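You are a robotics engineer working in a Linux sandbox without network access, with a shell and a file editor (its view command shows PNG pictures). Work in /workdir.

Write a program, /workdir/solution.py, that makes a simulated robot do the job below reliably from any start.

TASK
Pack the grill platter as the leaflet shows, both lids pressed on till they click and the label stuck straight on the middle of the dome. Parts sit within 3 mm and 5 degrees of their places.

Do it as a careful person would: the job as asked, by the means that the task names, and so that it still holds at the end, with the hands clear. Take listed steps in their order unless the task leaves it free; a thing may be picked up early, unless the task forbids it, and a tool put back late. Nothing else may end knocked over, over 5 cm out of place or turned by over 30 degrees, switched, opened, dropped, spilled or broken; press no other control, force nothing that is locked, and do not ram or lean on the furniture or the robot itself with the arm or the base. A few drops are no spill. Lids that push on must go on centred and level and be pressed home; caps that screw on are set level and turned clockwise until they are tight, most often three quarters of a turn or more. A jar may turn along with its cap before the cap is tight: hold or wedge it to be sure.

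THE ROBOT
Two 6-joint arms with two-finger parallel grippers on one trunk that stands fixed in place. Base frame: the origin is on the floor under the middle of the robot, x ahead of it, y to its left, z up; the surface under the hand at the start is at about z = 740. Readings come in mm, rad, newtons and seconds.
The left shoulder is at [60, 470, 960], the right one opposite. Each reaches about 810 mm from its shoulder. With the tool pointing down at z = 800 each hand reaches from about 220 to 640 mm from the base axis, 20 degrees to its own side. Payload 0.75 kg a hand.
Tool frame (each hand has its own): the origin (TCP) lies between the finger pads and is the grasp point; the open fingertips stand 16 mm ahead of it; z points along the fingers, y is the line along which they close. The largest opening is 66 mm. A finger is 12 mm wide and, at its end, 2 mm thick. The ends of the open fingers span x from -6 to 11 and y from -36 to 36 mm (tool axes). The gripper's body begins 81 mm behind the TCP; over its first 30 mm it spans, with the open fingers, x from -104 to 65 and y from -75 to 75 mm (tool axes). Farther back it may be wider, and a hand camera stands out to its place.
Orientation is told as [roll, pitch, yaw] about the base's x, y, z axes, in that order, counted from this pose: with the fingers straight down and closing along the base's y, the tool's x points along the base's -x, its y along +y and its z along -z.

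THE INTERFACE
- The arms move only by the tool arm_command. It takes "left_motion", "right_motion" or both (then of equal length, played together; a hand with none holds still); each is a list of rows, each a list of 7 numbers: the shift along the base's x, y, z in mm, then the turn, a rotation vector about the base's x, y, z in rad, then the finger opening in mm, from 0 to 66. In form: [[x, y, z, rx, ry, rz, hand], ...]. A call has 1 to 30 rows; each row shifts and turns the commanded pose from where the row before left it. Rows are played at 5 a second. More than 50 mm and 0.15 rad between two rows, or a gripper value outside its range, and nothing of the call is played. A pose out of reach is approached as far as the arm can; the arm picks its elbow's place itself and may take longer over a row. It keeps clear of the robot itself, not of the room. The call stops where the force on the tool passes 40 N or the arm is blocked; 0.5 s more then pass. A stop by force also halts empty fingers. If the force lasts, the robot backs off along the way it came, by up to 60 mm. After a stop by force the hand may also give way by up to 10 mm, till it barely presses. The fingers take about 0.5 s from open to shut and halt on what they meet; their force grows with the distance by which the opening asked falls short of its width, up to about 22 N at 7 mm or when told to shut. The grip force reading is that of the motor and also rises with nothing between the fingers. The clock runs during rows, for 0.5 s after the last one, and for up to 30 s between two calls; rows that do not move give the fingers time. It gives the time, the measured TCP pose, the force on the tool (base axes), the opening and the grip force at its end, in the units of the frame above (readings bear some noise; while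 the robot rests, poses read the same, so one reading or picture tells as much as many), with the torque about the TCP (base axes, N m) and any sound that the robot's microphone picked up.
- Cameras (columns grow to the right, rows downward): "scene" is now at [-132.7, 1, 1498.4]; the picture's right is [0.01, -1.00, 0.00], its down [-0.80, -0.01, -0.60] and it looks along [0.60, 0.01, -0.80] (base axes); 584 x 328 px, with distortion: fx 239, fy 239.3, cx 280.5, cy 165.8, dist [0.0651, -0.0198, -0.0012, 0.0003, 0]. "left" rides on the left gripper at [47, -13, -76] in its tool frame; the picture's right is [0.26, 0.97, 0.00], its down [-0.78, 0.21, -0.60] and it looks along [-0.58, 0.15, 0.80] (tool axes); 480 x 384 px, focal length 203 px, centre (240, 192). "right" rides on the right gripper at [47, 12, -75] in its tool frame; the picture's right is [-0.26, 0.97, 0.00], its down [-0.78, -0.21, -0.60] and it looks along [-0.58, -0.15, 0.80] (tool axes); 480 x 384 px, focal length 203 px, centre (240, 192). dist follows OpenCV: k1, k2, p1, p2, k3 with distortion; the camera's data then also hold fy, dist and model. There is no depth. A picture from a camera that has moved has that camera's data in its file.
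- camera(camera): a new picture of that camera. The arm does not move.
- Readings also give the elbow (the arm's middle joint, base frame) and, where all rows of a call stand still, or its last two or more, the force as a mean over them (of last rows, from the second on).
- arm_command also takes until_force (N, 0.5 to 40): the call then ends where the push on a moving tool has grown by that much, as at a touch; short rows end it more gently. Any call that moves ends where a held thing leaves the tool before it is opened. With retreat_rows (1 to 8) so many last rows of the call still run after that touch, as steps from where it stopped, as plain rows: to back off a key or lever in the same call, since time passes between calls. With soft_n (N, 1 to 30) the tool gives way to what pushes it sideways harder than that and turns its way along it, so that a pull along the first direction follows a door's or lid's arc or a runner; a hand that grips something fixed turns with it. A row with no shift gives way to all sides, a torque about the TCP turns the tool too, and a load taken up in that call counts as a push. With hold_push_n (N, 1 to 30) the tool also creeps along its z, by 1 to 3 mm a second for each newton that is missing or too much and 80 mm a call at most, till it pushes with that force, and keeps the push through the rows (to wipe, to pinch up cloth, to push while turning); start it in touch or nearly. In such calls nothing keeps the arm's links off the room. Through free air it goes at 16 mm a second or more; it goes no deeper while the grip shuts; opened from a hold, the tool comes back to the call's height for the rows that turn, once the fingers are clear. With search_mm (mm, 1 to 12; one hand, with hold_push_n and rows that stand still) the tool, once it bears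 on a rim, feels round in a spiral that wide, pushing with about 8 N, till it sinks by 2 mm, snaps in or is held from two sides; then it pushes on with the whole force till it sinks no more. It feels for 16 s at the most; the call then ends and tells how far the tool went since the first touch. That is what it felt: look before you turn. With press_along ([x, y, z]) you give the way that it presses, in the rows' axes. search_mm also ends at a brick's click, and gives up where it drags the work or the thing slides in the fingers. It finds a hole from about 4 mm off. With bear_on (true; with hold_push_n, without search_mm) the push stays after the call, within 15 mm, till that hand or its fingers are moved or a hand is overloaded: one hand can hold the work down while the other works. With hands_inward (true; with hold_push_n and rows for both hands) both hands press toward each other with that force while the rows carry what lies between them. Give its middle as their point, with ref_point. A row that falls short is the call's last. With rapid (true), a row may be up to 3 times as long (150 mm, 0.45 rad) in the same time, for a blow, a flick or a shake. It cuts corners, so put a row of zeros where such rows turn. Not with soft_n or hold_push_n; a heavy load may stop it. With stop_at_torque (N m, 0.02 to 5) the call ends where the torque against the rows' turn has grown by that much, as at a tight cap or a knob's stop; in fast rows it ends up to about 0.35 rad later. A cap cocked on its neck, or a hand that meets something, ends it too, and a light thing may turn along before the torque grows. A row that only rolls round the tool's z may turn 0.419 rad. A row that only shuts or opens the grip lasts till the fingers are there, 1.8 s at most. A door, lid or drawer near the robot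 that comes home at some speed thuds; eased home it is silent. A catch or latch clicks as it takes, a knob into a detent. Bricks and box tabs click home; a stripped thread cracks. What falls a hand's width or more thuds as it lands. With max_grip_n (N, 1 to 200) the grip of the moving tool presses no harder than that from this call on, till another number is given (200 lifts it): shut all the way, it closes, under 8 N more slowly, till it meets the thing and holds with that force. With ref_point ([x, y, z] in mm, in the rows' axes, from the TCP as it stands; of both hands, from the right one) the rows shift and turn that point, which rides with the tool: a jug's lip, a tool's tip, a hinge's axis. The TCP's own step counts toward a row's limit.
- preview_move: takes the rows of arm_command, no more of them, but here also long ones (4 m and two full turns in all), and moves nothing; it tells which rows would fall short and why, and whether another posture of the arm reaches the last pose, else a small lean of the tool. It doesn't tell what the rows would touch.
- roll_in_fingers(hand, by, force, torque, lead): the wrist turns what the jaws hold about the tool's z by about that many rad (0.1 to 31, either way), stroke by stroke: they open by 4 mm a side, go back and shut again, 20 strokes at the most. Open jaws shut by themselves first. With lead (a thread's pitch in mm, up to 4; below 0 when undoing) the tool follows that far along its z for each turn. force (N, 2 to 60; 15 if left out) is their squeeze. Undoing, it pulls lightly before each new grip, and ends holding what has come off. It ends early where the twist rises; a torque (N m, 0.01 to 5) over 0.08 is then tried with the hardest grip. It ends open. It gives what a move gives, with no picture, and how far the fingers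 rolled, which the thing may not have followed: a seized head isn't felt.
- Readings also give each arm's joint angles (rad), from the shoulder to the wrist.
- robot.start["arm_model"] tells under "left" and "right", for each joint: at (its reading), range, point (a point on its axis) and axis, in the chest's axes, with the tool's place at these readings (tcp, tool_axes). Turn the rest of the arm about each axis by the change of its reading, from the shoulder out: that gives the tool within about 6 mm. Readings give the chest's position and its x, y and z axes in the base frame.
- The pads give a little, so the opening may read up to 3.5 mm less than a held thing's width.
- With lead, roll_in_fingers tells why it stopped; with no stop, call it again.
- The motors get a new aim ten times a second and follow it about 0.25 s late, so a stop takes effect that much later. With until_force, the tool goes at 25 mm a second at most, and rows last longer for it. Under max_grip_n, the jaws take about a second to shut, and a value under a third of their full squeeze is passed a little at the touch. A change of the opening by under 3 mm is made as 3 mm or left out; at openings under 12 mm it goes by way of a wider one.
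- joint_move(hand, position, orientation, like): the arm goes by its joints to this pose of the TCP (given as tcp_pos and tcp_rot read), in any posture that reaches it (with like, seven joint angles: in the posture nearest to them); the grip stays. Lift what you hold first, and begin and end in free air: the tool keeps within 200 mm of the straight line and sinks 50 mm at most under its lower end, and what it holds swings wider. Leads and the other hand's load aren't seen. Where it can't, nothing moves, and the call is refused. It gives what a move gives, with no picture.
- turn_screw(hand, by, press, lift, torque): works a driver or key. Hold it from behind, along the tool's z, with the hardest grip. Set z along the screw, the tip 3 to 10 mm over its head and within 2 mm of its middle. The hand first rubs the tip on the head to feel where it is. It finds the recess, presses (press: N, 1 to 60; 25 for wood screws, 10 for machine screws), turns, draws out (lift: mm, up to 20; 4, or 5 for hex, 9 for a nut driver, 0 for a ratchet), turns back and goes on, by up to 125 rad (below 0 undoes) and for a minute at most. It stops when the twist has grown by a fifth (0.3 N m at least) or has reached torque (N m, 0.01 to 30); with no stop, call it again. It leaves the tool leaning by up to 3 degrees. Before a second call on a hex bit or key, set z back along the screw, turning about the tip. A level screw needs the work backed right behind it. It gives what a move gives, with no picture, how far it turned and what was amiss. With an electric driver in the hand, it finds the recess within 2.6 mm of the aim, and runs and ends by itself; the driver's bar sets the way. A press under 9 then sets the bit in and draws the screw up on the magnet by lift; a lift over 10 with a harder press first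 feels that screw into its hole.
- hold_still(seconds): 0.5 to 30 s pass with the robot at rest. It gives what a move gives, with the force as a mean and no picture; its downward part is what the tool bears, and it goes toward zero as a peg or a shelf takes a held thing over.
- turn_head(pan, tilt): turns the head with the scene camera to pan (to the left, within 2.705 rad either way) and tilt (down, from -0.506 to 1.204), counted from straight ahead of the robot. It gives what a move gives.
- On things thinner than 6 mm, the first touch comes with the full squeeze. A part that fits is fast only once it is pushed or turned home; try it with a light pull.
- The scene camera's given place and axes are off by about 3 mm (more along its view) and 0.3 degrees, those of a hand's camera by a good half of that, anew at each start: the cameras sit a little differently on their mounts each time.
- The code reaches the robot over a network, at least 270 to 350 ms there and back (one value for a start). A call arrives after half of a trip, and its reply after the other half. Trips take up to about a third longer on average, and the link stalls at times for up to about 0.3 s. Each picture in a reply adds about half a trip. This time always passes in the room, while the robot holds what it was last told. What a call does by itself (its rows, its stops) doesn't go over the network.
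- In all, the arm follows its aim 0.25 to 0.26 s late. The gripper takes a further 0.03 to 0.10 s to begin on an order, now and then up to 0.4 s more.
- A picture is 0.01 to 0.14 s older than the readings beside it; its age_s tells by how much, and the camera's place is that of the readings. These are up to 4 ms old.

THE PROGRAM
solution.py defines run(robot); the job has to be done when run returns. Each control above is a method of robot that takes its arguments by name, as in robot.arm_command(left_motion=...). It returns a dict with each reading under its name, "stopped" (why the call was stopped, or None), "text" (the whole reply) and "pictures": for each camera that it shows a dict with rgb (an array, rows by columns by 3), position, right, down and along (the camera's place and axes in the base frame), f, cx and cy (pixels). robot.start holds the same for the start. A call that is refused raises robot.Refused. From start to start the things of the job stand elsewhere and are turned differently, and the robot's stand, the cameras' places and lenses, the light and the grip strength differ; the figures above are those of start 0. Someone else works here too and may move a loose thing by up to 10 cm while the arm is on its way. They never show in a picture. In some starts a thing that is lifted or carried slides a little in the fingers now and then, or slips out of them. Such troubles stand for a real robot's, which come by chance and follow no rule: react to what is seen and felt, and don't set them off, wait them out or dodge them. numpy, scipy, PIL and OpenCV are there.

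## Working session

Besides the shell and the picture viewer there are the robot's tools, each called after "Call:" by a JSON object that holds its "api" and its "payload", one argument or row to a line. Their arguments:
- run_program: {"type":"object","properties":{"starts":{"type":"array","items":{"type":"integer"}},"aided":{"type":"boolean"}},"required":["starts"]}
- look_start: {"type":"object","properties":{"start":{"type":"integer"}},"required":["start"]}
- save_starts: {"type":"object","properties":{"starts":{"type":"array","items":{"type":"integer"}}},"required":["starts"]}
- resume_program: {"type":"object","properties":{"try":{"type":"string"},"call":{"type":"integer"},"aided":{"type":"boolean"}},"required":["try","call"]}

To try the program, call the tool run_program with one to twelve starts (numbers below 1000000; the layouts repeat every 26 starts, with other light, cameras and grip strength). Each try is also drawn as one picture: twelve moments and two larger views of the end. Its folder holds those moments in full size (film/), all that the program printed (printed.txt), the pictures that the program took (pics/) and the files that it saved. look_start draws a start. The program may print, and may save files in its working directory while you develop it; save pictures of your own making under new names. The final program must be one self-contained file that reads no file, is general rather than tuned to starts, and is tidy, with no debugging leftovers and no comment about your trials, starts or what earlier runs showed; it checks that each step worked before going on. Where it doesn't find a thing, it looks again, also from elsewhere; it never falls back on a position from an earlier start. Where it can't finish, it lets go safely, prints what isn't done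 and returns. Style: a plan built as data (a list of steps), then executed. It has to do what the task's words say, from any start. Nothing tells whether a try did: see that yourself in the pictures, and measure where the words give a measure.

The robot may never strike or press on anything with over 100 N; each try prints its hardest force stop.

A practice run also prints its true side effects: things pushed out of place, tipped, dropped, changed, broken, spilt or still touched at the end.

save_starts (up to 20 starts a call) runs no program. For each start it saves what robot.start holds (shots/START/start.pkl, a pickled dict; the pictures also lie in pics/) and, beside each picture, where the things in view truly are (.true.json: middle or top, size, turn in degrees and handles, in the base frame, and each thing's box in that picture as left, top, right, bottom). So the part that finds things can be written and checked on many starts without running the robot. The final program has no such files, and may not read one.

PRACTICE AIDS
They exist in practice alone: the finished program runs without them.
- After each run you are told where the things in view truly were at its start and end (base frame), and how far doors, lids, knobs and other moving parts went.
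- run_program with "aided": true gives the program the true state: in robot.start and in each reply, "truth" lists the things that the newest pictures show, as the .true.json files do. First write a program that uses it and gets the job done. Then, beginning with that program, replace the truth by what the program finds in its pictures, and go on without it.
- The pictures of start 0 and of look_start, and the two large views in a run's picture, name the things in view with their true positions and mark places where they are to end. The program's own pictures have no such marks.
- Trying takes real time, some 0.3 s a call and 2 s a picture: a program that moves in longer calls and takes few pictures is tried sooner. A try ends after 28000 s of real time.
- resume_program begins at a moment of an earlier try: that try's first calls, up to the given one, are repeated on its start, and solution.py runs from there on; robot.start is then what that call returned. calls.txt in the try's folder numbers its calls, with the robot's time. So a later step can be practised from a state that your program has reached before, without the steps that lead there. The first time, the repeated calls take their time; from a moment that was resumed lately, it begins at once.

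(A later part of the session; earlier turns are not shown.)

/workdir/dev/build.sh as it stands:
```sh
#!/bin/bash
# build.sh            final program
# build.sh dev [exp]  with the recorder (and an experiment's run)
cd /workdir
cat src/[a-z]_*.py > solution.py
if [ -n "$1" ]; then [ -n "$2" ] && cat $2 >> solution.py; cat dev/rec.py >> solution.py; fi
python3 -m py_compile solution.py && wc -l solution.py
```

```bash
cd /workdir && cat src/c_things.py src/f_world.py
```

```text
# ---------------------------------------------------------------- the things

def sausage_body():
    rings = []
    for x, r in ((10, 11.5), (30, 11.2), (43, 10.8), (48, 9.7), (51.5, 7.2), (55.3, 1.5)):
        ring = outline(r, r, r, 0, r / 4)[0]
        rings += [np.c_[np.full(len(ring), k * x), ring[:, 0], ring[:, 1] + 11.3] for k in (1, -1)]
    return np.vstack(rings)


TRAY_FLOOR, RING_RIM, SLOT_RIM = 3.6, 6.0, 9.2
PLAIN_POCKETS = [(-104, 70), (-104, -70), (104, 0)]
CHEESE_POCKETS = [(-104, 0), (104, 70), (104, -70)]
ROUND_POCKETS = PLAIN_POCKETS + CHEESE_POCKETS
LONG_POCKETS = [(0, y) for y in (86.5, -86.5, 50.7, -50.7)]
LEAFLET = {"plain patty": PLAIN_POCKETS, "cheese patty": CHEESE_POCKETS, "sausage": LONG_POCKETS,
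           "butter cup": [(0, 0)]}
FOOD = tuple(LEAFLET)
MEATS = FOOD[:3]


def tray_walls():
    """Edges of the tray's upright faces, which look darker than its level ones.

    Gives points, the way each face looks, and +1 where the face rises from the edge, -1 where it hangs.
    """
    walls = [((0, 0), 147.3, 107.2, 8, 2.8, -1, 1), ((0, 0), 152.1, 112.1, 9, 25.4, -1, -1)]
    for centre, inner in [(c, 28) for c in ROUND_POCKETS] + [((0, 0), 22.5)]:
        outer = inner + 4.4
        walls += [(centre, inner, inner, inner, TRAY_FLOOR, -1, 1), (centre, inner, inner, inner, 7.4, -1, -1),
                  (centre, outer, outer, outer, 8.1, 1, -1), (centre, outer, outer, outer, TRAY_FLOOR, 1, 1)]
    for centre in LONG_POCKETS:
        walls += [(centre, 58.1, 13.4, 5, TRAY_FLOOR, -1, 1), (centre, 58.6, 14.1, 5, 10, -1, -1)]
    parts = []
    for centre, a, b, r, z, facing, rises in walls:
        points, normals = outline(a, b, r, z, 5)
        parts.append(np.c_[points + [*centre, 0], normals * facing, np.full(len(points), rises)])
    parts = np.vstack(parts)
    return parts[:, :3], parts[:, 3:6], parts[:, 6]


TRAY_WALLS = tray_walls()
PATTY = lathe((23, 0), (24.8, 3), (25.6, 8.5), (25, 14), (23.3, 17.5))
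CHEESE = box(-16.6, 16.6, -16.6, 16.6, 17.5, 19.5) @ rot_z(0.35).T

DOME_TOP = 45.0
DOME_SEAT = frame((0, 0, 18.5))
LID_SEAT = frame((0, 0, 24))
RIB_TOPS = [box(x - 11, x + 11, -39.1, 39.1, 59.3, 59.3) for x in (-100.2, 100.2)]
RIBS = [np.vstack([top, box(x - 12, x + 12, -40, 40, 44, 44)]) for top, x in zip(RIB_TOPS, (-100.2, 100.2))]
LABEL_ON_FEEDER = frame((0, -52.8, 75))
LABEL_PAPER, LABEL_BAND = box(-42.5, 42.5, -35, 20.5, 0, 0.1), box(-42.5, 42.5, 20.5, 35, 0, 0.1)

# Each kind: its convex body (origin under its middle) and the colour that sets it off.
KINDS = {
    "tray": (np.vstack([outline(159.8, 119.6, 20, 23.7, 3)[0], outline(159.8, 119.6, 20, 19, 3)[0],
                        outline(156, 116, 17, 26, 3)[0], outline(149, 109, 10, 0, 3)[0]]), "dark"),
    "plain patty": (PATTY, "red"),
    "cheese patty": (np.vstack([PATTY, CHEESE]), "red"),
    "sausage": (sausage_body(), "red"),
    "butter cup": (lathe((20, 0), (24.5, 31), (24.5, 32)), "yellow"),
    "cup lid": (lathe((27.6, 0), (27.7, 10), (27, 11)), "green"),
    "feeder": (box(-58.8, 58.8, -54.2, 54.2, 0, 71.7), "dark"),
    "dome": (np.vstack([outline(166.3, 125, 22, 0)[0], outline(143, 102.8, 12, 42.3)[0], DOME_TOP * UP]), "blue"),
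    "label": (box(-42.5, 42.5, -35, 35, 0, 0.1), "white"),
    "patty board": (box(-130, 130, -95, 95, 0, 8), "light"),
    "sausage board": (box(-145, 145, -45, 45, 0, 8), "light"),
}

# The room that each kind takes, as rounded blocks: middle x, y, half sides, corner radius, top, wall if hollow.
BLOCKS = {
    "tray": [(0, 0, 150, 110, 10, TRAY_FLOOR, 0), (0, 0, 160, 120, 20, 26, 9)],
    "plain patty": [(0, 0, 26, 26, 26, 18, 0)],
    "cheese patty": [(0, 0, 26, 26, 26, 20, 0)],
    "sausage": [(0, 0, 55, 12, 12, 15, 0), (0, 0, 51, 8, 8, 23, 0)],
    "butter cup": [(0, 0, 24.5, 24.5, 24.5, 32, 0)],
    "cup lid": [(0, 0, 28, 28, 28, 11, 0)],
    "feeder": [(0, -4, 60, 60, 0, 75, 0)],
    "label": [(0, 0, 43, 36, 0, 1, 0)],
    "dome": [(0, 0, 165, 125, 22, 22, 0), (0, 0, 153, 113, 15, DOME_TOP, 0),
             (-100, 0, 12, 40, 2, 62, 0), (100, 0, 12, 40, 2, 62, 0)],
    "patty board": [(0, 0, 130, 95, 0, 8, 0)],
    "sausage board": [(0, 0, 145, 45, 0, 8, 0)],
}
BUTTER, LID_TOP = lathe((22.3, 31)), lathe((27.4, 10.7))

TIP = np.array([3.0, 0.0, 16.0])

# A finger, as two convex pieces, when shut; and its three edges that stand out in the hand's picture.
FINGER = (np.array([[9, 0, 16], [-3, 0, 16], [8, 2, 16], [-2, 2, 16], [-26, 4, -53], [-30, 30, -75],
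                    [16, 0, -40], [18, 24, -40]], float),
          np.array([[26, 18, -42], [24, 4, -40], [34, 7, -56], [30, 24, -50], [-21, 6, -56], [-15, 5, -78],
                    [32, 6, -73], [20, 28, -73], [-30, 30, -78]], float))
FINGER_EDGES = (((-1.8, 0.2, 16.1), (-21.7, 5.6, -40.1), 24), ((-1, 0.1, 16.7), (7, 0.2, 16.9), 6),
                ((8.2, 2.8, 16.0), (14.6, 15.6, -14.8), 16))

# The rest of the hand: the fingers' rail, a rear housing and the motor as x, y and z ranges, and the camera.
HAND_BOXES = ((-20, 20, -75, 75, -103, -81), (-104, -28, -28, 28, -140, -103), (-32, 32, -36, 36, -215, -103))
HAND_CAMERA = np.array([(x, y, z) for x, z in ((55, -70), (65, -84), (50, -98), (38, -82)) for y in (-25, -8, 8, 25)])


def hand_shell():
    points = [HAND_CAMERA]
    for ranges in HAND_BOXES:
        low, high = np.array(ranges[::2]), np.array(ranges[1::2])
        grid = np.array(list(itertools.product(*(np.linspace(a, b, (b - a) // 24 + 2) for a, b in zip(low, high)))))
        points.append(grid[((grid == low) | (grid == high)).any(1)])
    return np.vstack(points)


HAND_SHELL = hand_shell()


def finger_shell(gap):
    return np.array([(x, side * (gap / 2 + y), 16 - back) for back in (0, 4, 8, 13, 19, 27, 38, 52, 68)
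                     for x in (-3 - back / 3, 3, 9 + back / 8 + max(0, back - 40) * 0.6)
                     for y in (0, 2 + back * 0.39) for side in (1, -1)])


def room_around(points, blocks):
    """Each point's distance from the nearest block, or from the table."""
    x, y, yaw, a, b, r, top, wall = blocks.T
    dx, dy = points[:, :1] - x, points[:, 1:2] - y
    beside = beyond_outline(dx * np.cos(yaw) + dy * np.sin(yaw), dy * np.cos(yaw) - dx * np.sin(yaw), a, b, r)
    beside = np.where(wall > 0, np.maximum(beside, -beside - wall), beside)
    above = points[:, 2:] - top
    room = np.where((beside > 0) & (above > 0), np.hypot(beside, above), np.maximum(beside, above))
    return np.minimum(room.min(1, initial=1000), points[:, 2] - TABLE)


RESTING = np.array([1, 1, 0.02, 0.0002, 0.0002, 0.012])


class Thing:
    """Something on the table or in a hand; its frame is kept in the axes of whatever carries it."""

    def __init__(self, kind, belief):
        self.kind, self.belief = kind, belief
        self.body, self.colour = KINDS[kind]
        self.part = belief.add(np.ones(6))
        self.base = self.holder = self.origin = self.fixed_to = self.sight = None
        self.lost = self.veiled = False
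        self.flat_from = -math.inf

    def put(self, T, spread, holder=None, about=None):
        self.base, self.holder, self.lost = T, holder, False
        self.belief.reset(self.part, np.full(6, 1e-5))
        self.unsettle(spread, about)

    def unsettle(self, spread, about=None):
        """Allows that the thing has shifted and turned: in its own axes, or if held, in those of the fingers."""
        if about is None:
            about = self.local[:3, 3] if self.holder is None else TIP
        lever = np.eye(6)
        lever[:3, 3:] = np.cross(self.local[:3, 3] - about, np.eye(3))
        if self.holder is None:
            lever = lever @ np.kron(np.eye(2), rot_z(yaw_of(self.local)))
        self.belief.cov[self.part, self.part] += lever @ np.diag(np.square(spread)) @ lever.T

    def fix_to(self, other, seat):
        self.part, self.base, self.holder, self.fixed_to = other.part, other.base @ seat, None, other

    @property
    def local(self):
        return nudged(self.base, self.belief.x[self.part])

    @property
    def pose(self):
        return self.local if self.holder is None else self.holder.pose @ self.local

    @property
    def place(self):
        return self.pose[:3, 3]

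    def blocks(self):
        T = self.pose
        return [(*apply(T, [x, y, 0])[:2], yaw_of(T), a, b, r, T[2, 3] + top, wall)
                for x, y, a, b, r, top, wall in BLOCKS[self.kind]]


# ---------------------------------------------------------------- the world

HEAD_TURNS = ((0.15, 0.85), (0.45, 0.8), (-0.2, 0.8))
NARROW, WIDE, WIDEST = (7, 4, 2.5, 2), (12, 7, 4, 2.5, 2), (30, 20, 12, 7, 4, 2.5, 2)


def lose(thing, how):
    (thing.fixed_to or thing).lost = True
    return Trouble(f"the {thing.kind} {how}")


def aimed(eye, target):
    """The tool's frame with which a hand's camera, from the eye, has the target below the fingertips."""
    dip = math.atan2(eye[2] - target[2], norm(eye[:2] - target[:2]))
    R = leaning(bearing(eye, target), math.pi / 2 - dip - 0.35)
    return frame(eye - R @ [47, 0, -76], R)


class World:
    """The robot and what it knows of the things around it."""

    def __init__(self, robot):
        self.link, self.belief = Link(robot), Belief()
        self.left, self.right = (Arm(self.link, name, self.belief) for name in ("left", "right"))
        self.arms = (self.left, self.right)
        self.things = []
        for arm in self.arms:
            fit = Fit(arm, View(robot.start["pictures"][arm.name], arm.camera), [])
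            fit.refine([None], (14, 9, 5, 3, 2))
            fit.keep()

    def all(self, kind):
        return [thing for thing in self.things if thing.kind == kind]

    def the(self, kind):
        if not self.all(kind):
            raise Trouble(f"no {kind} is in sight")
        return self.all(kind)[0]

    def nearest_arm(self, thing):
        return min(self.arms, key=lambda arm: norm(thing.place - arm.chain.shoulder))

    def other(self, arm):
        return self.right if arm is self.left else self.left

    def contents(self):
        """Whatever lies in or on the tray."""
        return [thing for tray in self.all("tray") for thing in self.things
                if thing is not tray and thing.holder is None and not thing.lost
                and (np.abs(apply(inv(tray.pose), thing.place)[:2]) < [150, 110]).all()]

    def unsettle_tray(self, spread):
        """Allows that the tray has been nudged, with all that is in it."""
        parts = {thing.part.start for thing in self.contents() + [self.the("tray")]}
        for axis in (0, 1):
            self.belief.share([part + axis for part in parts], spread)
        for thing in self.contents() + [self.the("tray")]:
            thing.unsettle(RESTING * spread * 0.3)

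    def blocks(self, *without):
        return np.array([block for thing in self.things if thing.holder is None and thing not in without
                         for block in thing.blocks()]).reshape(-1, 8)

    # ---- looking

    def view_from(self, arm):
        picture = self.link.picture(arm.name)
        for each in self.arms:
            each.read()
            keep = fading(each.q - each.seen_at)
            self.belief.loosen(each.wobble, WOBBLE * math.sqrt(1 - keep ** 2) + 1e-5, keep)
            each.seen_at = each.q
        view = View(picture, arm.camera)
        for piece in finger_pieces(arm.gap):
            view.cover(view.hidden, apply(arm.pose, piece))
        view.hidden = grown(view.hidden, 3)
        view.hidden |= arm_mask(view, self.other(arm))
        return view

    def look(self, arm, spans=WIDE):
        """Takes a picture with a hand's camera and brings the belief into line with it."""
        return self.fit_to(arm, self.view_from(arm), spans)

    def fit_to(self, arm, view, spans):
        for tray, dome in zip(self.all("tray"), self.all("dome")):
            covered = norm(dome.place[:2] - tray.place[:2]) < 60
            tray.colour, dome.colour = ("shade", "light") if covered else ("dark", "blue")
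            for thing in self.contents() + [tray]:
                thing.veiled = covered and thing.kind not in ("dome", "label")
        subjects = [thing for thing in self.things if "board" not in thing.kind and not thing.lost]
        fit = Fit(arm, view, subjects)
        fit.refine(subjects, spans)
        amiss = [thing for thing in subjects if fit.denies(thing)]
        if amiss:
            fit.undo()
            fit.refine([thing for thing in subjects if thing not in amiss], spans)
        fit.keep()
        return fit

    def look_among(self, arm, thing, guesses, spread, spans=WIDE):
        """Looks for a thing at several frames, and keeps the one that the picture bears out best."""
        view, belief, tried = self.view_from(arm), self.belief, []
        x, cov = belief.x, belief.cov
        for T in guesses:
            belief.x, belief.cov = x.copy(), cov.copy()
            thing.put(T, spread)
            fit = self.fit_to(arm, view, spans)
            agreeing, looked = fit.support.get(thing, (0, 0))
            tried.append((agreeing / (looked + 10), fit, T, belief.x, belief.cov))
        _, fit, thing.base, belief.x, belief.cov = max(tried, key=lambda guess: guess[0])
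        return fit

    def look_at(self, arm, target, distance=240, spans=WIDE):
        self.face(arm, target, distance)
        return self.look(arm, spans)

    def face(self, arm, target, distance):
        """Brings a hand's camera to that distance from a point, on its own arm's side."""
        back = rot_z(bearing(target, arm.chain.shoulder))[:, 0]
        for slope in np.radians([65, 55, 45, 35, 25]):
            T = aimed(target + distance * (back * math.cos(slope) + UP * math.sin(slope)), target)
            if strain(arm, T, -math.pi) < 3:
                break
        self.travel(arm, T)

    # ---- finding

    def wanting(self):
        return [kind for kind, count in COUNTS.items() if sum(not thing.lost for thing in self.all(kind)) < count]

    def look_round(self, pan, tilt):
        self.link.call("turn_head", pan=pan, tilt=tilt)
        view = View(self.link.picture("scene"))
        for arm in self.arms:
            view.hidden |= arm_mask(view, arm)
        self.take_stock(Search(view), everything=True)

    def survey(self):
        """Finds whatever is not known or has been moved: with the head's camera, then with the hands'."""
        if any(arm.held for arm in self.arms):
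            self.look_round(*HEAD_TURNS[0])
            if not self.wanting():
                return
        for arm in self.arms:
            self.rest(arm)
        for turn in HEAD_TURNS:
            self.look_round(*turn)
            if not self.wanting():
                return
        for arm in self.arms:
            for y in (0, 220, 440):
                if self.wanting() and not arm.held:
                    self.look_at(arm, np.array([480, y * arm.chain.side, TABLE]), 330)
                    self.take_stock(Search(self.view_from(arm)))
            self.rest(arm)
        if set(self.wanting()) - {"patty board", "sausage board"}:
            raise Trouble("not found: " + ", ".join(self.wanting()))

    def take_stock(self, search, everything=False):
        """Pairs what a search finds with the things known, and takes up what is new, was lost or lies elsewhere."""
        errors, news, contents = [], [], self.contents()
        for kind, count in COUNTS.items():
            known = self.all(kind)
            if known and ("board" in kind or all(thing.holder for thing in known)):
                continue
            found, astray = [place[1:] for place in search.places(kind)], []
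            for thing in known:
                if thing.holder is None:
                    nearest = min(found, key=lambda place: norm(thing.place[:2] - place[:2]), default=None)
                    if not thing.lost and nearest and norm(thing.place[:2] - nearest[:2]) < 24:
                        found.remove(nearest)
                        errors.append(thing.place[:2] - nearest[:2])
                    elif thing.lost or (everything and thing not in contents and search.shows(thing.place)):
                        astray.append(thing)
            for thing in sorted(astray, key=lambda thing: not thing.lost)[:len(found)]:
                nearest = min(found, key=lambda place: norm(thing.place[:2] - place[:2]))
                found.remove(nearest)
                news.append((thing, nearest))
            news += [(Thing(kind, self.belief), place) for place in found[:count - len(known)]]
        shift = np.median(errors, 0) if len(errors) > 2 else np.zeros(2)
        for thing, (x, y, yaw) in news:
            self.settle(thing, np.array([x, y]) + shift, yaw, search.view.pose[:3, 3])
        if len(errors) <= 2:
            for axis in (0, 1):
                self.belief.share([thing.part.start + axis for thing, _ in news], 7.0)

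    def settle(self, thing, middle, yaw, eye):
        """Takes a thing to rest at a place, on whatever lies there; one that has moved is due for a closer look."""
        new, height = thing.base is None, TABLE
        for support in self.things:
            if support.kind in ("tray", "patty board", "sausage board") and thing.kind in FOOD + ("cup lid",):
                _, _, a, b, r, top, _ = BLOCKS[support.kind][0]
                if beyond_outline(*apply(inv(support.pose), [*middle, 0])[:2], a, b, r) < 0:
                    height = TABLE + top
        if thing.kind == "dome" and any(norm(tray.place[:2] - middle) < 60 for tray in self.all("tray")):
            height += DOME_SEAT[2, 3]
        if thing.kind == "tray":
            yaw = wrap(yaw + math.pi / 2, math.pi) - math.pi / 2
        elif thing.kind.endswith("patty"):
            yaw = yaw_of((self.all("patty board") + [self.left])[0].pose if new else thing.pose)
        T = frame([*middle, height], rot_z(yaw))
        if thing.kind == "tray" and not new:
            for inside, moved in [(inside, T @ inv(thing.pose) @ inside.pose) for inside in self.contents()]:
                inside.put(moved, RESTING * [5, 5, 1, 1, 1, 2])
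        thing.put(T, RESTING * [4, 4, 1, 1, 1, 4])
        if not new and thing.kind in GRIPS:
            thing.sight = (eye - T[:3, 3]) / (eye[2] - height)
        if new:
            self.things.append(thing)
        if thing.kind == "feeder":
            if new:
                self.things.append(Thing("label", self.belief))
            if self.the("label").origin is None:
                self.the("label").put(T @ LABEL_ON_FEEDER, [6, 6, 0.5, 0.01, 0.01, 0.06])

    # ---- getting about

    def shell(self, arm, gap):
        """Points on the hand and on what it holds, in the tool's frame."""
        parts = [HAND_SHELL, finger_shell(gap)]
        if arm.held:
            parts.append(apply(arm.held.local, arm.held.body[::max(1, len(arm.held.body) // 60)]))
        return np.vstack(parts)

    def travel(self, arm, T, room=25.0, pace=40):
        """Takes the tool to a frame in free air, by the joints, rising over whatever is in the way."""
        goal = arm.joints_for(T)
        if not arm.chain.allows(goal, 0.02):
            raise Trouble(f"the {arm.name} arm's joints don't allow {np.round(T[:3, 3])}")
        count = int(np.abs(goal - arm.q).max() / 0.06) + 2
        path = [arm.q + (goal - arm.q) * k / count for k in range(count + 1)]
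        shell, blocks = self.shell(arm, max(arm.gap, arm.opening)), self.blocks()
        poses = [arm.chain.tool(q + arm.error(q)) for q in path]
        ends = [min(room, room_around(apply(poses[k], shell), blocks).min()) for k in (0, -1)]
        lifts = np.zeros(count + 1)
        for k in range(1, count):
            needed = min(room, ends[0] + 12 * k, ends[1] + 12 * (count - k))
            while room_around(apply(poses[k], shell) + UP * lifts[k], blocks).min() < needed - 1:
                lifts[k] += 5
        apart = np.abs(np.subtract.outer(np.arange(count + 1), np.arange(count + 1)))
        lifts = np.maximum(0, (lifts - 6 * np.maximum(apart - 1, 0)).max(1) * lifts.any())
        lifts[-1] = 0
        for k in np.nonzero(lifts)[0]:
            rise = np.linalg.lstsq(arm.chain.jacobian(path[k], poses[k][:3, 3])[:, 1:3][:3], UP, rcond=None)[0]
            raised = arm.chain.solve(shifted(arm.chain.tool(path[k]), UP * lifts[k]), path[k])
            near = raised is not None and np.abs(raised - path[k]).max() < 0.6
            path[k] = raised if near else path[k] + np.r_[0, np.clip(rise * lifts[k], -0.3, 0.3), 0, 0, 0]
        arm.follow(path[1:], pace)

    def rest(self, arm):
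        """Takes an arm out of the way of the other one and of the head's camera."""
        side = arm.chain.side
        T = frame((270, 470 * side, 1060), leaning(-0.2 * side, 0.3))
        if norm(arm.miss(T)) > 60:
            self.travel(arm, T, 40)

    def rise(self, arm, by, pace=15):
        """Lifts the fingertips straight up; at the end of the arm's reach the hand leans to get there."""
        T = shifted(arm.pose, UP * by)
        if arm.chain.stretch(T) < 0.985:
            return arm.line_to(T, pace=pace)
        lean = exp_rot(-0.03 * rot_z(bearing(arm.chain.shoulder, T[:3, 3]))[:, 1])
        for _ in range(20):
            if arm.chain.stretch(T) > 0.97:
                T = hinged(apply(T, TIP), lean) @ T
        arm.drive([arm.joints_for(T, arm.q)], pace)
```

Call:
{"api": "run_program", "payload": {
  "starts": [8,18,20],
  "aided": true
}}

```text
start 8: the program ran to its end; ended at 1320 s after 517 calls; force stops 0; side effects: none; picture: runs/039_start8/film.png
truly, at the start (base frame, mm): platter tray middle [501.0, 214.0, 753.0], turned -93.0 degrees; plain patty middle [313.0, -72.0, 757.0], turned -92.0 degrees; cheese-topped patty middle [403.0, -75.0, 758.0], turned -92.0 degrees; plain patty middle [311.0, -157.0, 757.0], turned -92.0 degrees; cheese-topped patty middle [401.0, -160.0, 758.0], turned -92.0 degrees; plain patty middle [309.0, -242.0, 757.0], turned -92.0 degrees; cheese-topped patty middle [399.0, -245.0, 758.0], turned -92.0 degrees; beef sausage middle [267.0, 262.0, 759.0], turned -86.0 degrees; beef sausage middle [276.0, 123.0, 759.0], turned -86.0 degrees; beef sausage middle [317.0, 266.0, 759.0], turned -86.0 degrees; beef sausage middle [326.0, 126.0, 759.0], turned -86.0 degrees; butter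 cup middle [499.0, -29.0, 756.0], turned -85.0 degrees; platter label middle [516.0, -151.0, 815.0], turned -99.0 degrees; cup lid middle [614.0, -35.0, 745.0], turned -98.0 degrees; clear dome lid middle [532.0, 527.0, 771.0], turned -2.0 degrees; patty board middle [356.0, -158.0, 744.0], turned -92.0 degrees
truly, at the end (base frame, mm): platter tray middle [499.0, 214.0, 753.0], turned -93.0 degrees; plain patty middle [575.0, 314.0, 753.0], turned -95.0 degrees; cheese-topped patty middle [504.0, 319.0, 754.0], turned -93.0 degrees; plain patty middle [434.0, 322.0, 753.0], turned 86.0 degrees; cheese-topped patty middle [564.0, 107.0, 754.0], turned 87.0 degrees; plain patty middle [495.0, 111.0, 753.0], turned 88.0 degrees; cheese-topped patty middle [424.0, 114.0, 754.0], turned -1.0 degrees; beef sausage middle [586.0, 209.0, 755.0], turned -93.0 degrees; beef sausage middle [550.0, 212.0, 755.0], turned -93.0 degrees; beef sausage middle [414.0, 219.0, 755.0], turned -93.0 degrees; beef sausage middle [450.0, 216.0, 755.0], turned -93.0 degrees; platter label middle [498.0, 213.0, 803.0], turned -92.0 degrees; cup lid middle [499.0, 215.0, 774.0], turned -118.0 degrees; clear dome lid middle [499.0, 214.0, 789.0], turned -93.0 degrees; sausage board middle [297.0, 194.0, 744.0], turned -86.0 degrees; patty board middle [356.0, -158.0, 744.0], turned -92.0 degrees
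Trying to pack a plain patty: the plain patty isn't where it should be
The label is 1.5 mm and 0.4 degrees off its place.
The platter is packed.

start 18: the program ran to its end; ended at 1258 s after 514 calls; force stops 0; side effects: none; picture: runs/039_start18/film.png
truly, at the start (base frame, mm): platter tray middle [529.0, 204.0, 753.0], turned -82.0 degrees; plain patty middle [308.0, -64.0, 757.0], turned -93.0 degrees; cheese-topped patty middle [398.0, -69.0, 758.0], turned -93.0 degrees; plain patty middle [304.0, -149.0, 757.0], turned -93.0 degrees; cheese-topped patty middle [394.0, -154.0, 758.0], turned -93.0 degrees; plain patty middle [299.0, -234.0, 757.0], turned -93.0 degrees; cheese-topped patty middle [389.0, -239.0, 758.0], turned -93.0 degrees; beef sausage middle [279.0, 285.0, 759.0], turned -93.0 degrees; beef sausage middle [273.0, 145.0, 759.0], turned -93.0 degrees; beef sausage middle [329.0, 282.0, 759.0], turned -93.0 degrees; beef sausage middle [323.0, 143.0, 759.0], turned -93.0 degrees; butter cup middle [518.0, -51.0, 756.0], turned -89.0 degrees; platter label middle [637.0, -132.0, 815.0], turned -96.0 degrees; cup lid middle [593.0, -25.0, 745.0], turned -90.0 degrees; clear dome lid middle [419.0, 572.0, 771.0], turned -9.0 degrees; sausage board middle [301.0, 214.0, 744.0], turned -93.0 degrees
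truly, at the end (base frame, mm): platter tray middle [529.0, 205.0, 753.0], turned -82.0 degrees; plain patty middle [584.0, 317.0, 753.0], turned -82.0 degrees; cheese-topped patty middle [514.0, 308.0, 754.0], turned -82.0 degrees; plain patty middle [445.0, 298.0, 753.0], turned 98.0 degrees; cheese-topped patty middle [613.0, 111.0, 754.0], turned -82.0 degrees; plain patty middle [543.0, 103.0, 753.0], turned 97.0 degrees; cheese-topped patty middle [475.0, 93.0, 754.0], turned -172.0 degrees; beef sausage middle [614.0, 216.0, 755.0], turned -83.0 degrees; beef sausage middle [579.0, 211.0, 755.0], turned -82.0 degrees; beef sausage middle [443.0, 193.0, 755.0], turned -82.0 degrees; beef sausage middle [479.0, 197.0, 755.0], turned -82.0 degrees; platter label middle [529.0, 204.0, 803.0], turned -81.0 degrees; cup lid middle [528.0, 205.0, 774.0], turned -101.0 degrees; clear dome lid middle [529.0, 205.0, 789.0], turned -82.0 degrees; sausage board middle [301.0, 214.0, 744.0], turned -93.0 degrees
The label is 1.1 mm and 0.6 degrees off its place.
The platter is packed.

start 20: the program ran to its end; ended at 1164 s after 458 calls; force stops 0; side effects: none; picture: runs/039_start20/film.png
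truly, at the start (base frame, mm): platter tray middle [493.0, 200.0, 753.0], turned -90.0 degrees; plain patty middle [324.0, -23.0, 757.0], turned -93.0 degrees; cheese-topped patty middle [414.0, -28.0, 758.0], turned -93.0 degrees; plain patty middle [320.0, -108.0, 757.0], turned -93.0 degrees; cheese-topped patty middle [410.0, -113.0, 758.0], turned -93.0 degrees; plain patty middle [316.0, -193.0, 757.0], turned -93.0 degrees; cheese-topped patty middle [406.0, -197.0, 758.0], turned -93.0 degrees; beef sausage middle [275.0, 286.0, 759.0], turned -87.0 degrees; beef sausage middle [283.0, 146.0, 759.0], turned -87.0 degrees; beef sausage middle [324.0, 289.0, 759.0], turned -87.0 degrees; beef sausage middle [333.0, 149.0, 759.0], turned -87.0 degrees; butter cup middle [511.0, -48.0, 756.0], turned -91.0 degrees; platter label middle [672.0, -103.0, 815.0], turned -99.0 degrees; cup lid middle [592.0, -45.0, 745.0], turned -85.0 degrees; clear dome lid middle [434.0, 534.0, 771.0], turned 8.0 degrees; sausage board middle [304.0, 217.0, 744.0], turned -87.0 degrees
truly, at the end (base frame, mm): platter tray middle [490.0, 202.0, 753.0], turned -90.0 degrees; plain patty middle [560.0, 305.0, 753.0], turned 90.0 degrees; cheese-topped patty middle [489.0, 306.0, 754.0], turned -89.0 degrees; plain patty middle [419.0, 305.0, 753.0], turned 90.0 degrees; cheese-topped patty middle [560.0, 98.0, 754.0], turned -90.0 degrees; plain patty middle [491.0, 97.0, 753.0], turned -90.0 degrees; cheese-topped patty middle [419.0, 96.0, 754.0], turned -179.0 degrees; beef sausage middle [576.0, 202.0, 755.0], turned -90.0 degrees; beef sausage middle [541.0, 201.0, 755.0], turned -90.0 degrees; beef sausage middle [404.0, 201.0, 755.0], turned -90.0 degrees; beef sausage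 middle [439.0, 202.0, 755.0], turned -90.0 degrees; platter label middle [491.0, 202.0, 803.0], turned -89.0 degrees; cup lid middle [490.0, 201.0, 774.0], turned -105.0 degrees; clear dome lid middle [490.0, 202.0, 789.0], turned 90.0 degrees; sausage board middle [304.0, 217.0, 744.0], turned -87.0 degrees
The label is 1.7 mm and 0.5 degrees off its place.
The platter is packed.
```

View /workdir/runs/039_start20/film.png

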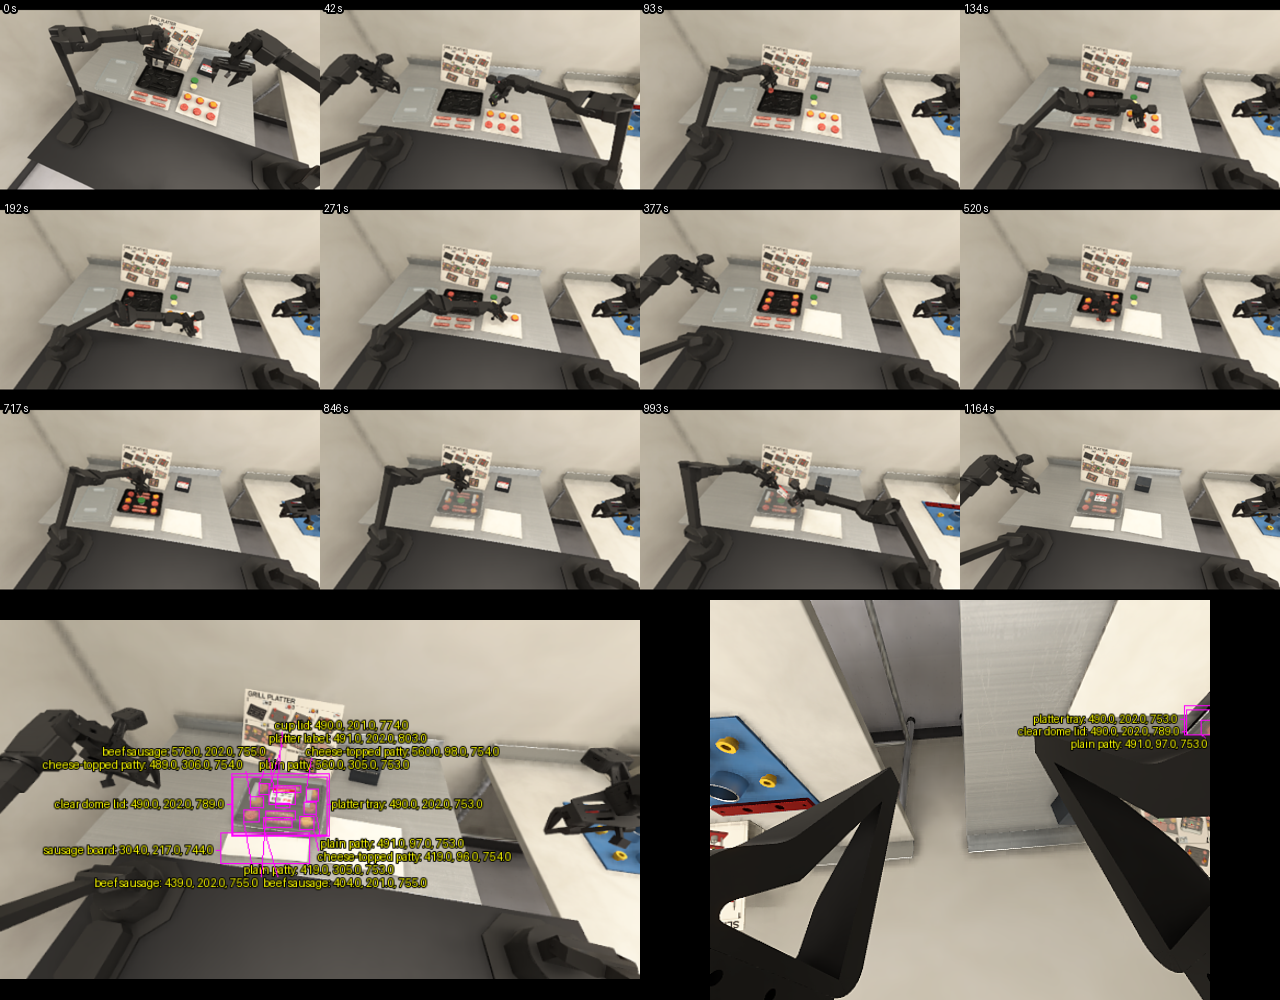

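```bash
cd /workdir && python dev/score.py 039; cat dev/score.py; cat dev/none.py dev/x.sh dev/w1.py
```

```text
039_start18 pla 0.7/0 0.3/0 1.1/-1 | che 0.5/0 0.8/0 1.1/0 | beesau 1.2/-1 1.1/0 0.3/0 1.0/0 | butcup 1.0/0@760 | cuplid 1.0/0@774 | clelid 0.0/0@789 | plalab 1.0/1@803
039_start20 pla 1.0/0 1.4/0 1.4/0 | che 1.0/1 0.0/0 2.2/1 | beesau 0.5/0 1.0/0 1.1/0 0.3/0 | butcup 1.0/0@760 | cuplid 1.0/0@774 | clelid 0.0/0@789 | plalab 1.0/1@803
039_start8 pla 0.7/-2 0.7/-1 1.7/1 | che 1.2/0 0.7/0 0.4/2 | beesau 0.8/0 0.8/0 1.5/0 1.8/0 | butcup 1.0/0@760 | cuplid 1.0/0@774 | clelid 0.0/0@789 | plalab 1.4/1@803
# score.py run.. : errors of the last known truth of aided runs;  score.py - : paste "truly, at the end" lines
import sys,glob,pickle,re,numpy as np
def rz(a): a=np.radians(a); return np.array([[np.cos(a),-np.sin(a)],[np.sin(a),np.cos(a)]])
def wrap(a,p): return (a+p/2)%p-p/2
P={'plain patty':[(-104,70),(-104,-70),(104,0)],'cheese-topped patty':[(-104,0),(104,70),(104,-70)],'beef sausage':[(0,y) for y in(86.5,50.7,-50.7,-86.5)],'butter cup':[(0,0)],'cup lid':[(0,0)],'clear dome lid':[(0,0)],'platter label':[(0,0)]}
def score(T):
    tr=[t for t in T if t[0]=='platter tray']
    if not tr: return 'no tray'
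    _,c,yaw=tr[0]; out=[]; bad=[]
    for k,ps in P.items():
        s=[]
        for n,p,y in T:
            if n!=k: continue
            l=rz(-yaw)@(np.array(p[:2])-c[:2]); d=min(np.linalg.norm(l-q) for q in ps); a=wrap(y-yaw,90 if 'patty' in k else 360 if 'label' in k else 180)
            if 'cup' in k: a=0
            s.append('%.1f/%d'%(d,round(a))+('' if k in('plain patty','cheese-topped patty','beef sausage') else '@%d'%p[2]))
            if d>3 or (abs(a)>5 and k!='plain patty'): bad.append(k.split()[-1])
        out.append(k.split()[0][:3]+('' if 'patty' in k else k.split()[-1][:3])+' '+' '.join(s))
    return ' | '.join(out)+'  BAD %s'%bad*bool(bad)
if sys.argv[1]=='-':
    for line in sys.stdin:
        T=[(m[0].strip(),np.array(eval(m[1])),float(m[2])) for m in re.findall(r'(?:: |; )([a-z\- ]+) middle (\[[^\]]*\]), turned (-?[\d.]+)',line)]
        if T: print(score(T))
else:
  for a in sys.argv[1:]:
    for r in sorted(glob.glob('/workdir/runs/%s*'%a)):
        log=pickle.load(open(r+'/log.pkl','rb')); tr=[e[2]['truth'] for e in log if e[2].get('truth')]
        if tr: print(r.split('/')[-1],score([(t['name'],np.array(t['centre']),t['yaw']) for t in tr[-1]]))

#!/bin/bash
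# x.sh exp [state.pkl]
cd /workdir; cat dev/w1.py dev/trace.py $1 > /tmp/e.py
[ -n "$2" ] && python3 -c "import zlib,base64;print('BLOB=%r'%base64.b64encode(zlib.compress(open('$2','rb').read())))" >> /tmp/e.py
dev/build.sh dev /tmp/e.py


KN={'platter tray':'tray','cheese-topped patty':'cheese patty','beef sausage':'sausage','clear dome lid':'dome','platter label':'label','label feeder':'feeder'}
def tpose(t): return frame([t['centre'][0],t['centre'][1],t['foot_top_z'][0]],rot_z(math.radians(t['yaw'])))
def truth_things(w,truth,sp=.4):
    for t in truth:
        k=KN.get(t['name'],t['name']); T=tpose(t)
        if k=='feeder': continue
        if k=='label': k='feeder'; T=T@inv(LABEL_ON_FEEDER)
        th=Thing(k,w.belief); th.put(T,RESTING*sp); w.things.append(th)
def tr(robot,*names):
    for t in robot.truth:
        if any(n in t['name'] for n in names): print('   truth',t['name'],t['centre'],t['size'],t['yaw'],t['tilt'],t['foot_top_z'])
def save(w,fn='state.pkl'):
    """dev only: keep the belief for resume_program"""
    d=dict(x=w.belief.x,cov=w.belief.cov,arms={a.name:{k:v for k,v in a.__dict__.items() if k not in('link','belief','chain','held')} for a in w.arms},chains={a.name:a.chain.__dict__ for a in w.arms},
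      things=[({k:v for k,v in t.__dict__.items() if k not in('belief','holder','body','fixed_to')}|{'fx':t.fixed_to and w.things.index(t.fixed_to)},t.holder and t.holder.name) for t in w.things],held={a.name:a.held and w.things.index(a.held) for a in w.arms})
    d['at']=len(w.link.robot.log)-1
    if fn is None: return d
    pickle.dump(d,open(fn,'wb'))
def load(robot,blob):
    import base64,zlib
    w=restore(robot,pickle.loads(zlib.decompress(base64.b64decode(blob)))); w.link.call('hold_still',seconds=0.5)
    for a in w.arms: a.read()
    return w
def restore(robot,d):
    w=World.__new__(World); w.link=Link(robot); w.belief=Belief(); w.things=[]
    for n in('left','right'):
        a=Arm.__new__(Arm); a.__dict__.update(d['arms'][n]); a.link,a.belief,a.held=w.link,w.belief,None; a.chain=Chain.__new__(Chain); a.chain.__dict__.update(d['chains'][n]); setattr(w,n,a)
    w.arms=(w.left,w.right)
    for dd,holder in d['things']:
        t=Thing(dd['kind'],w.belief); t.__dict__.update(dd); t.holder=holder and getattr(w,holder); w.things.append(t)
    for t in w.things: t.fixed_to=None if t.__dict__.get('fx') is None else w.things[t.fx]
    for a in w.arms:
        if d['held'][a.name] is not None: a.held=w.things[d['held'][a.name]]
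    w.belief.x,w.belief.cov=d['x'],d['cov']
    return w
```

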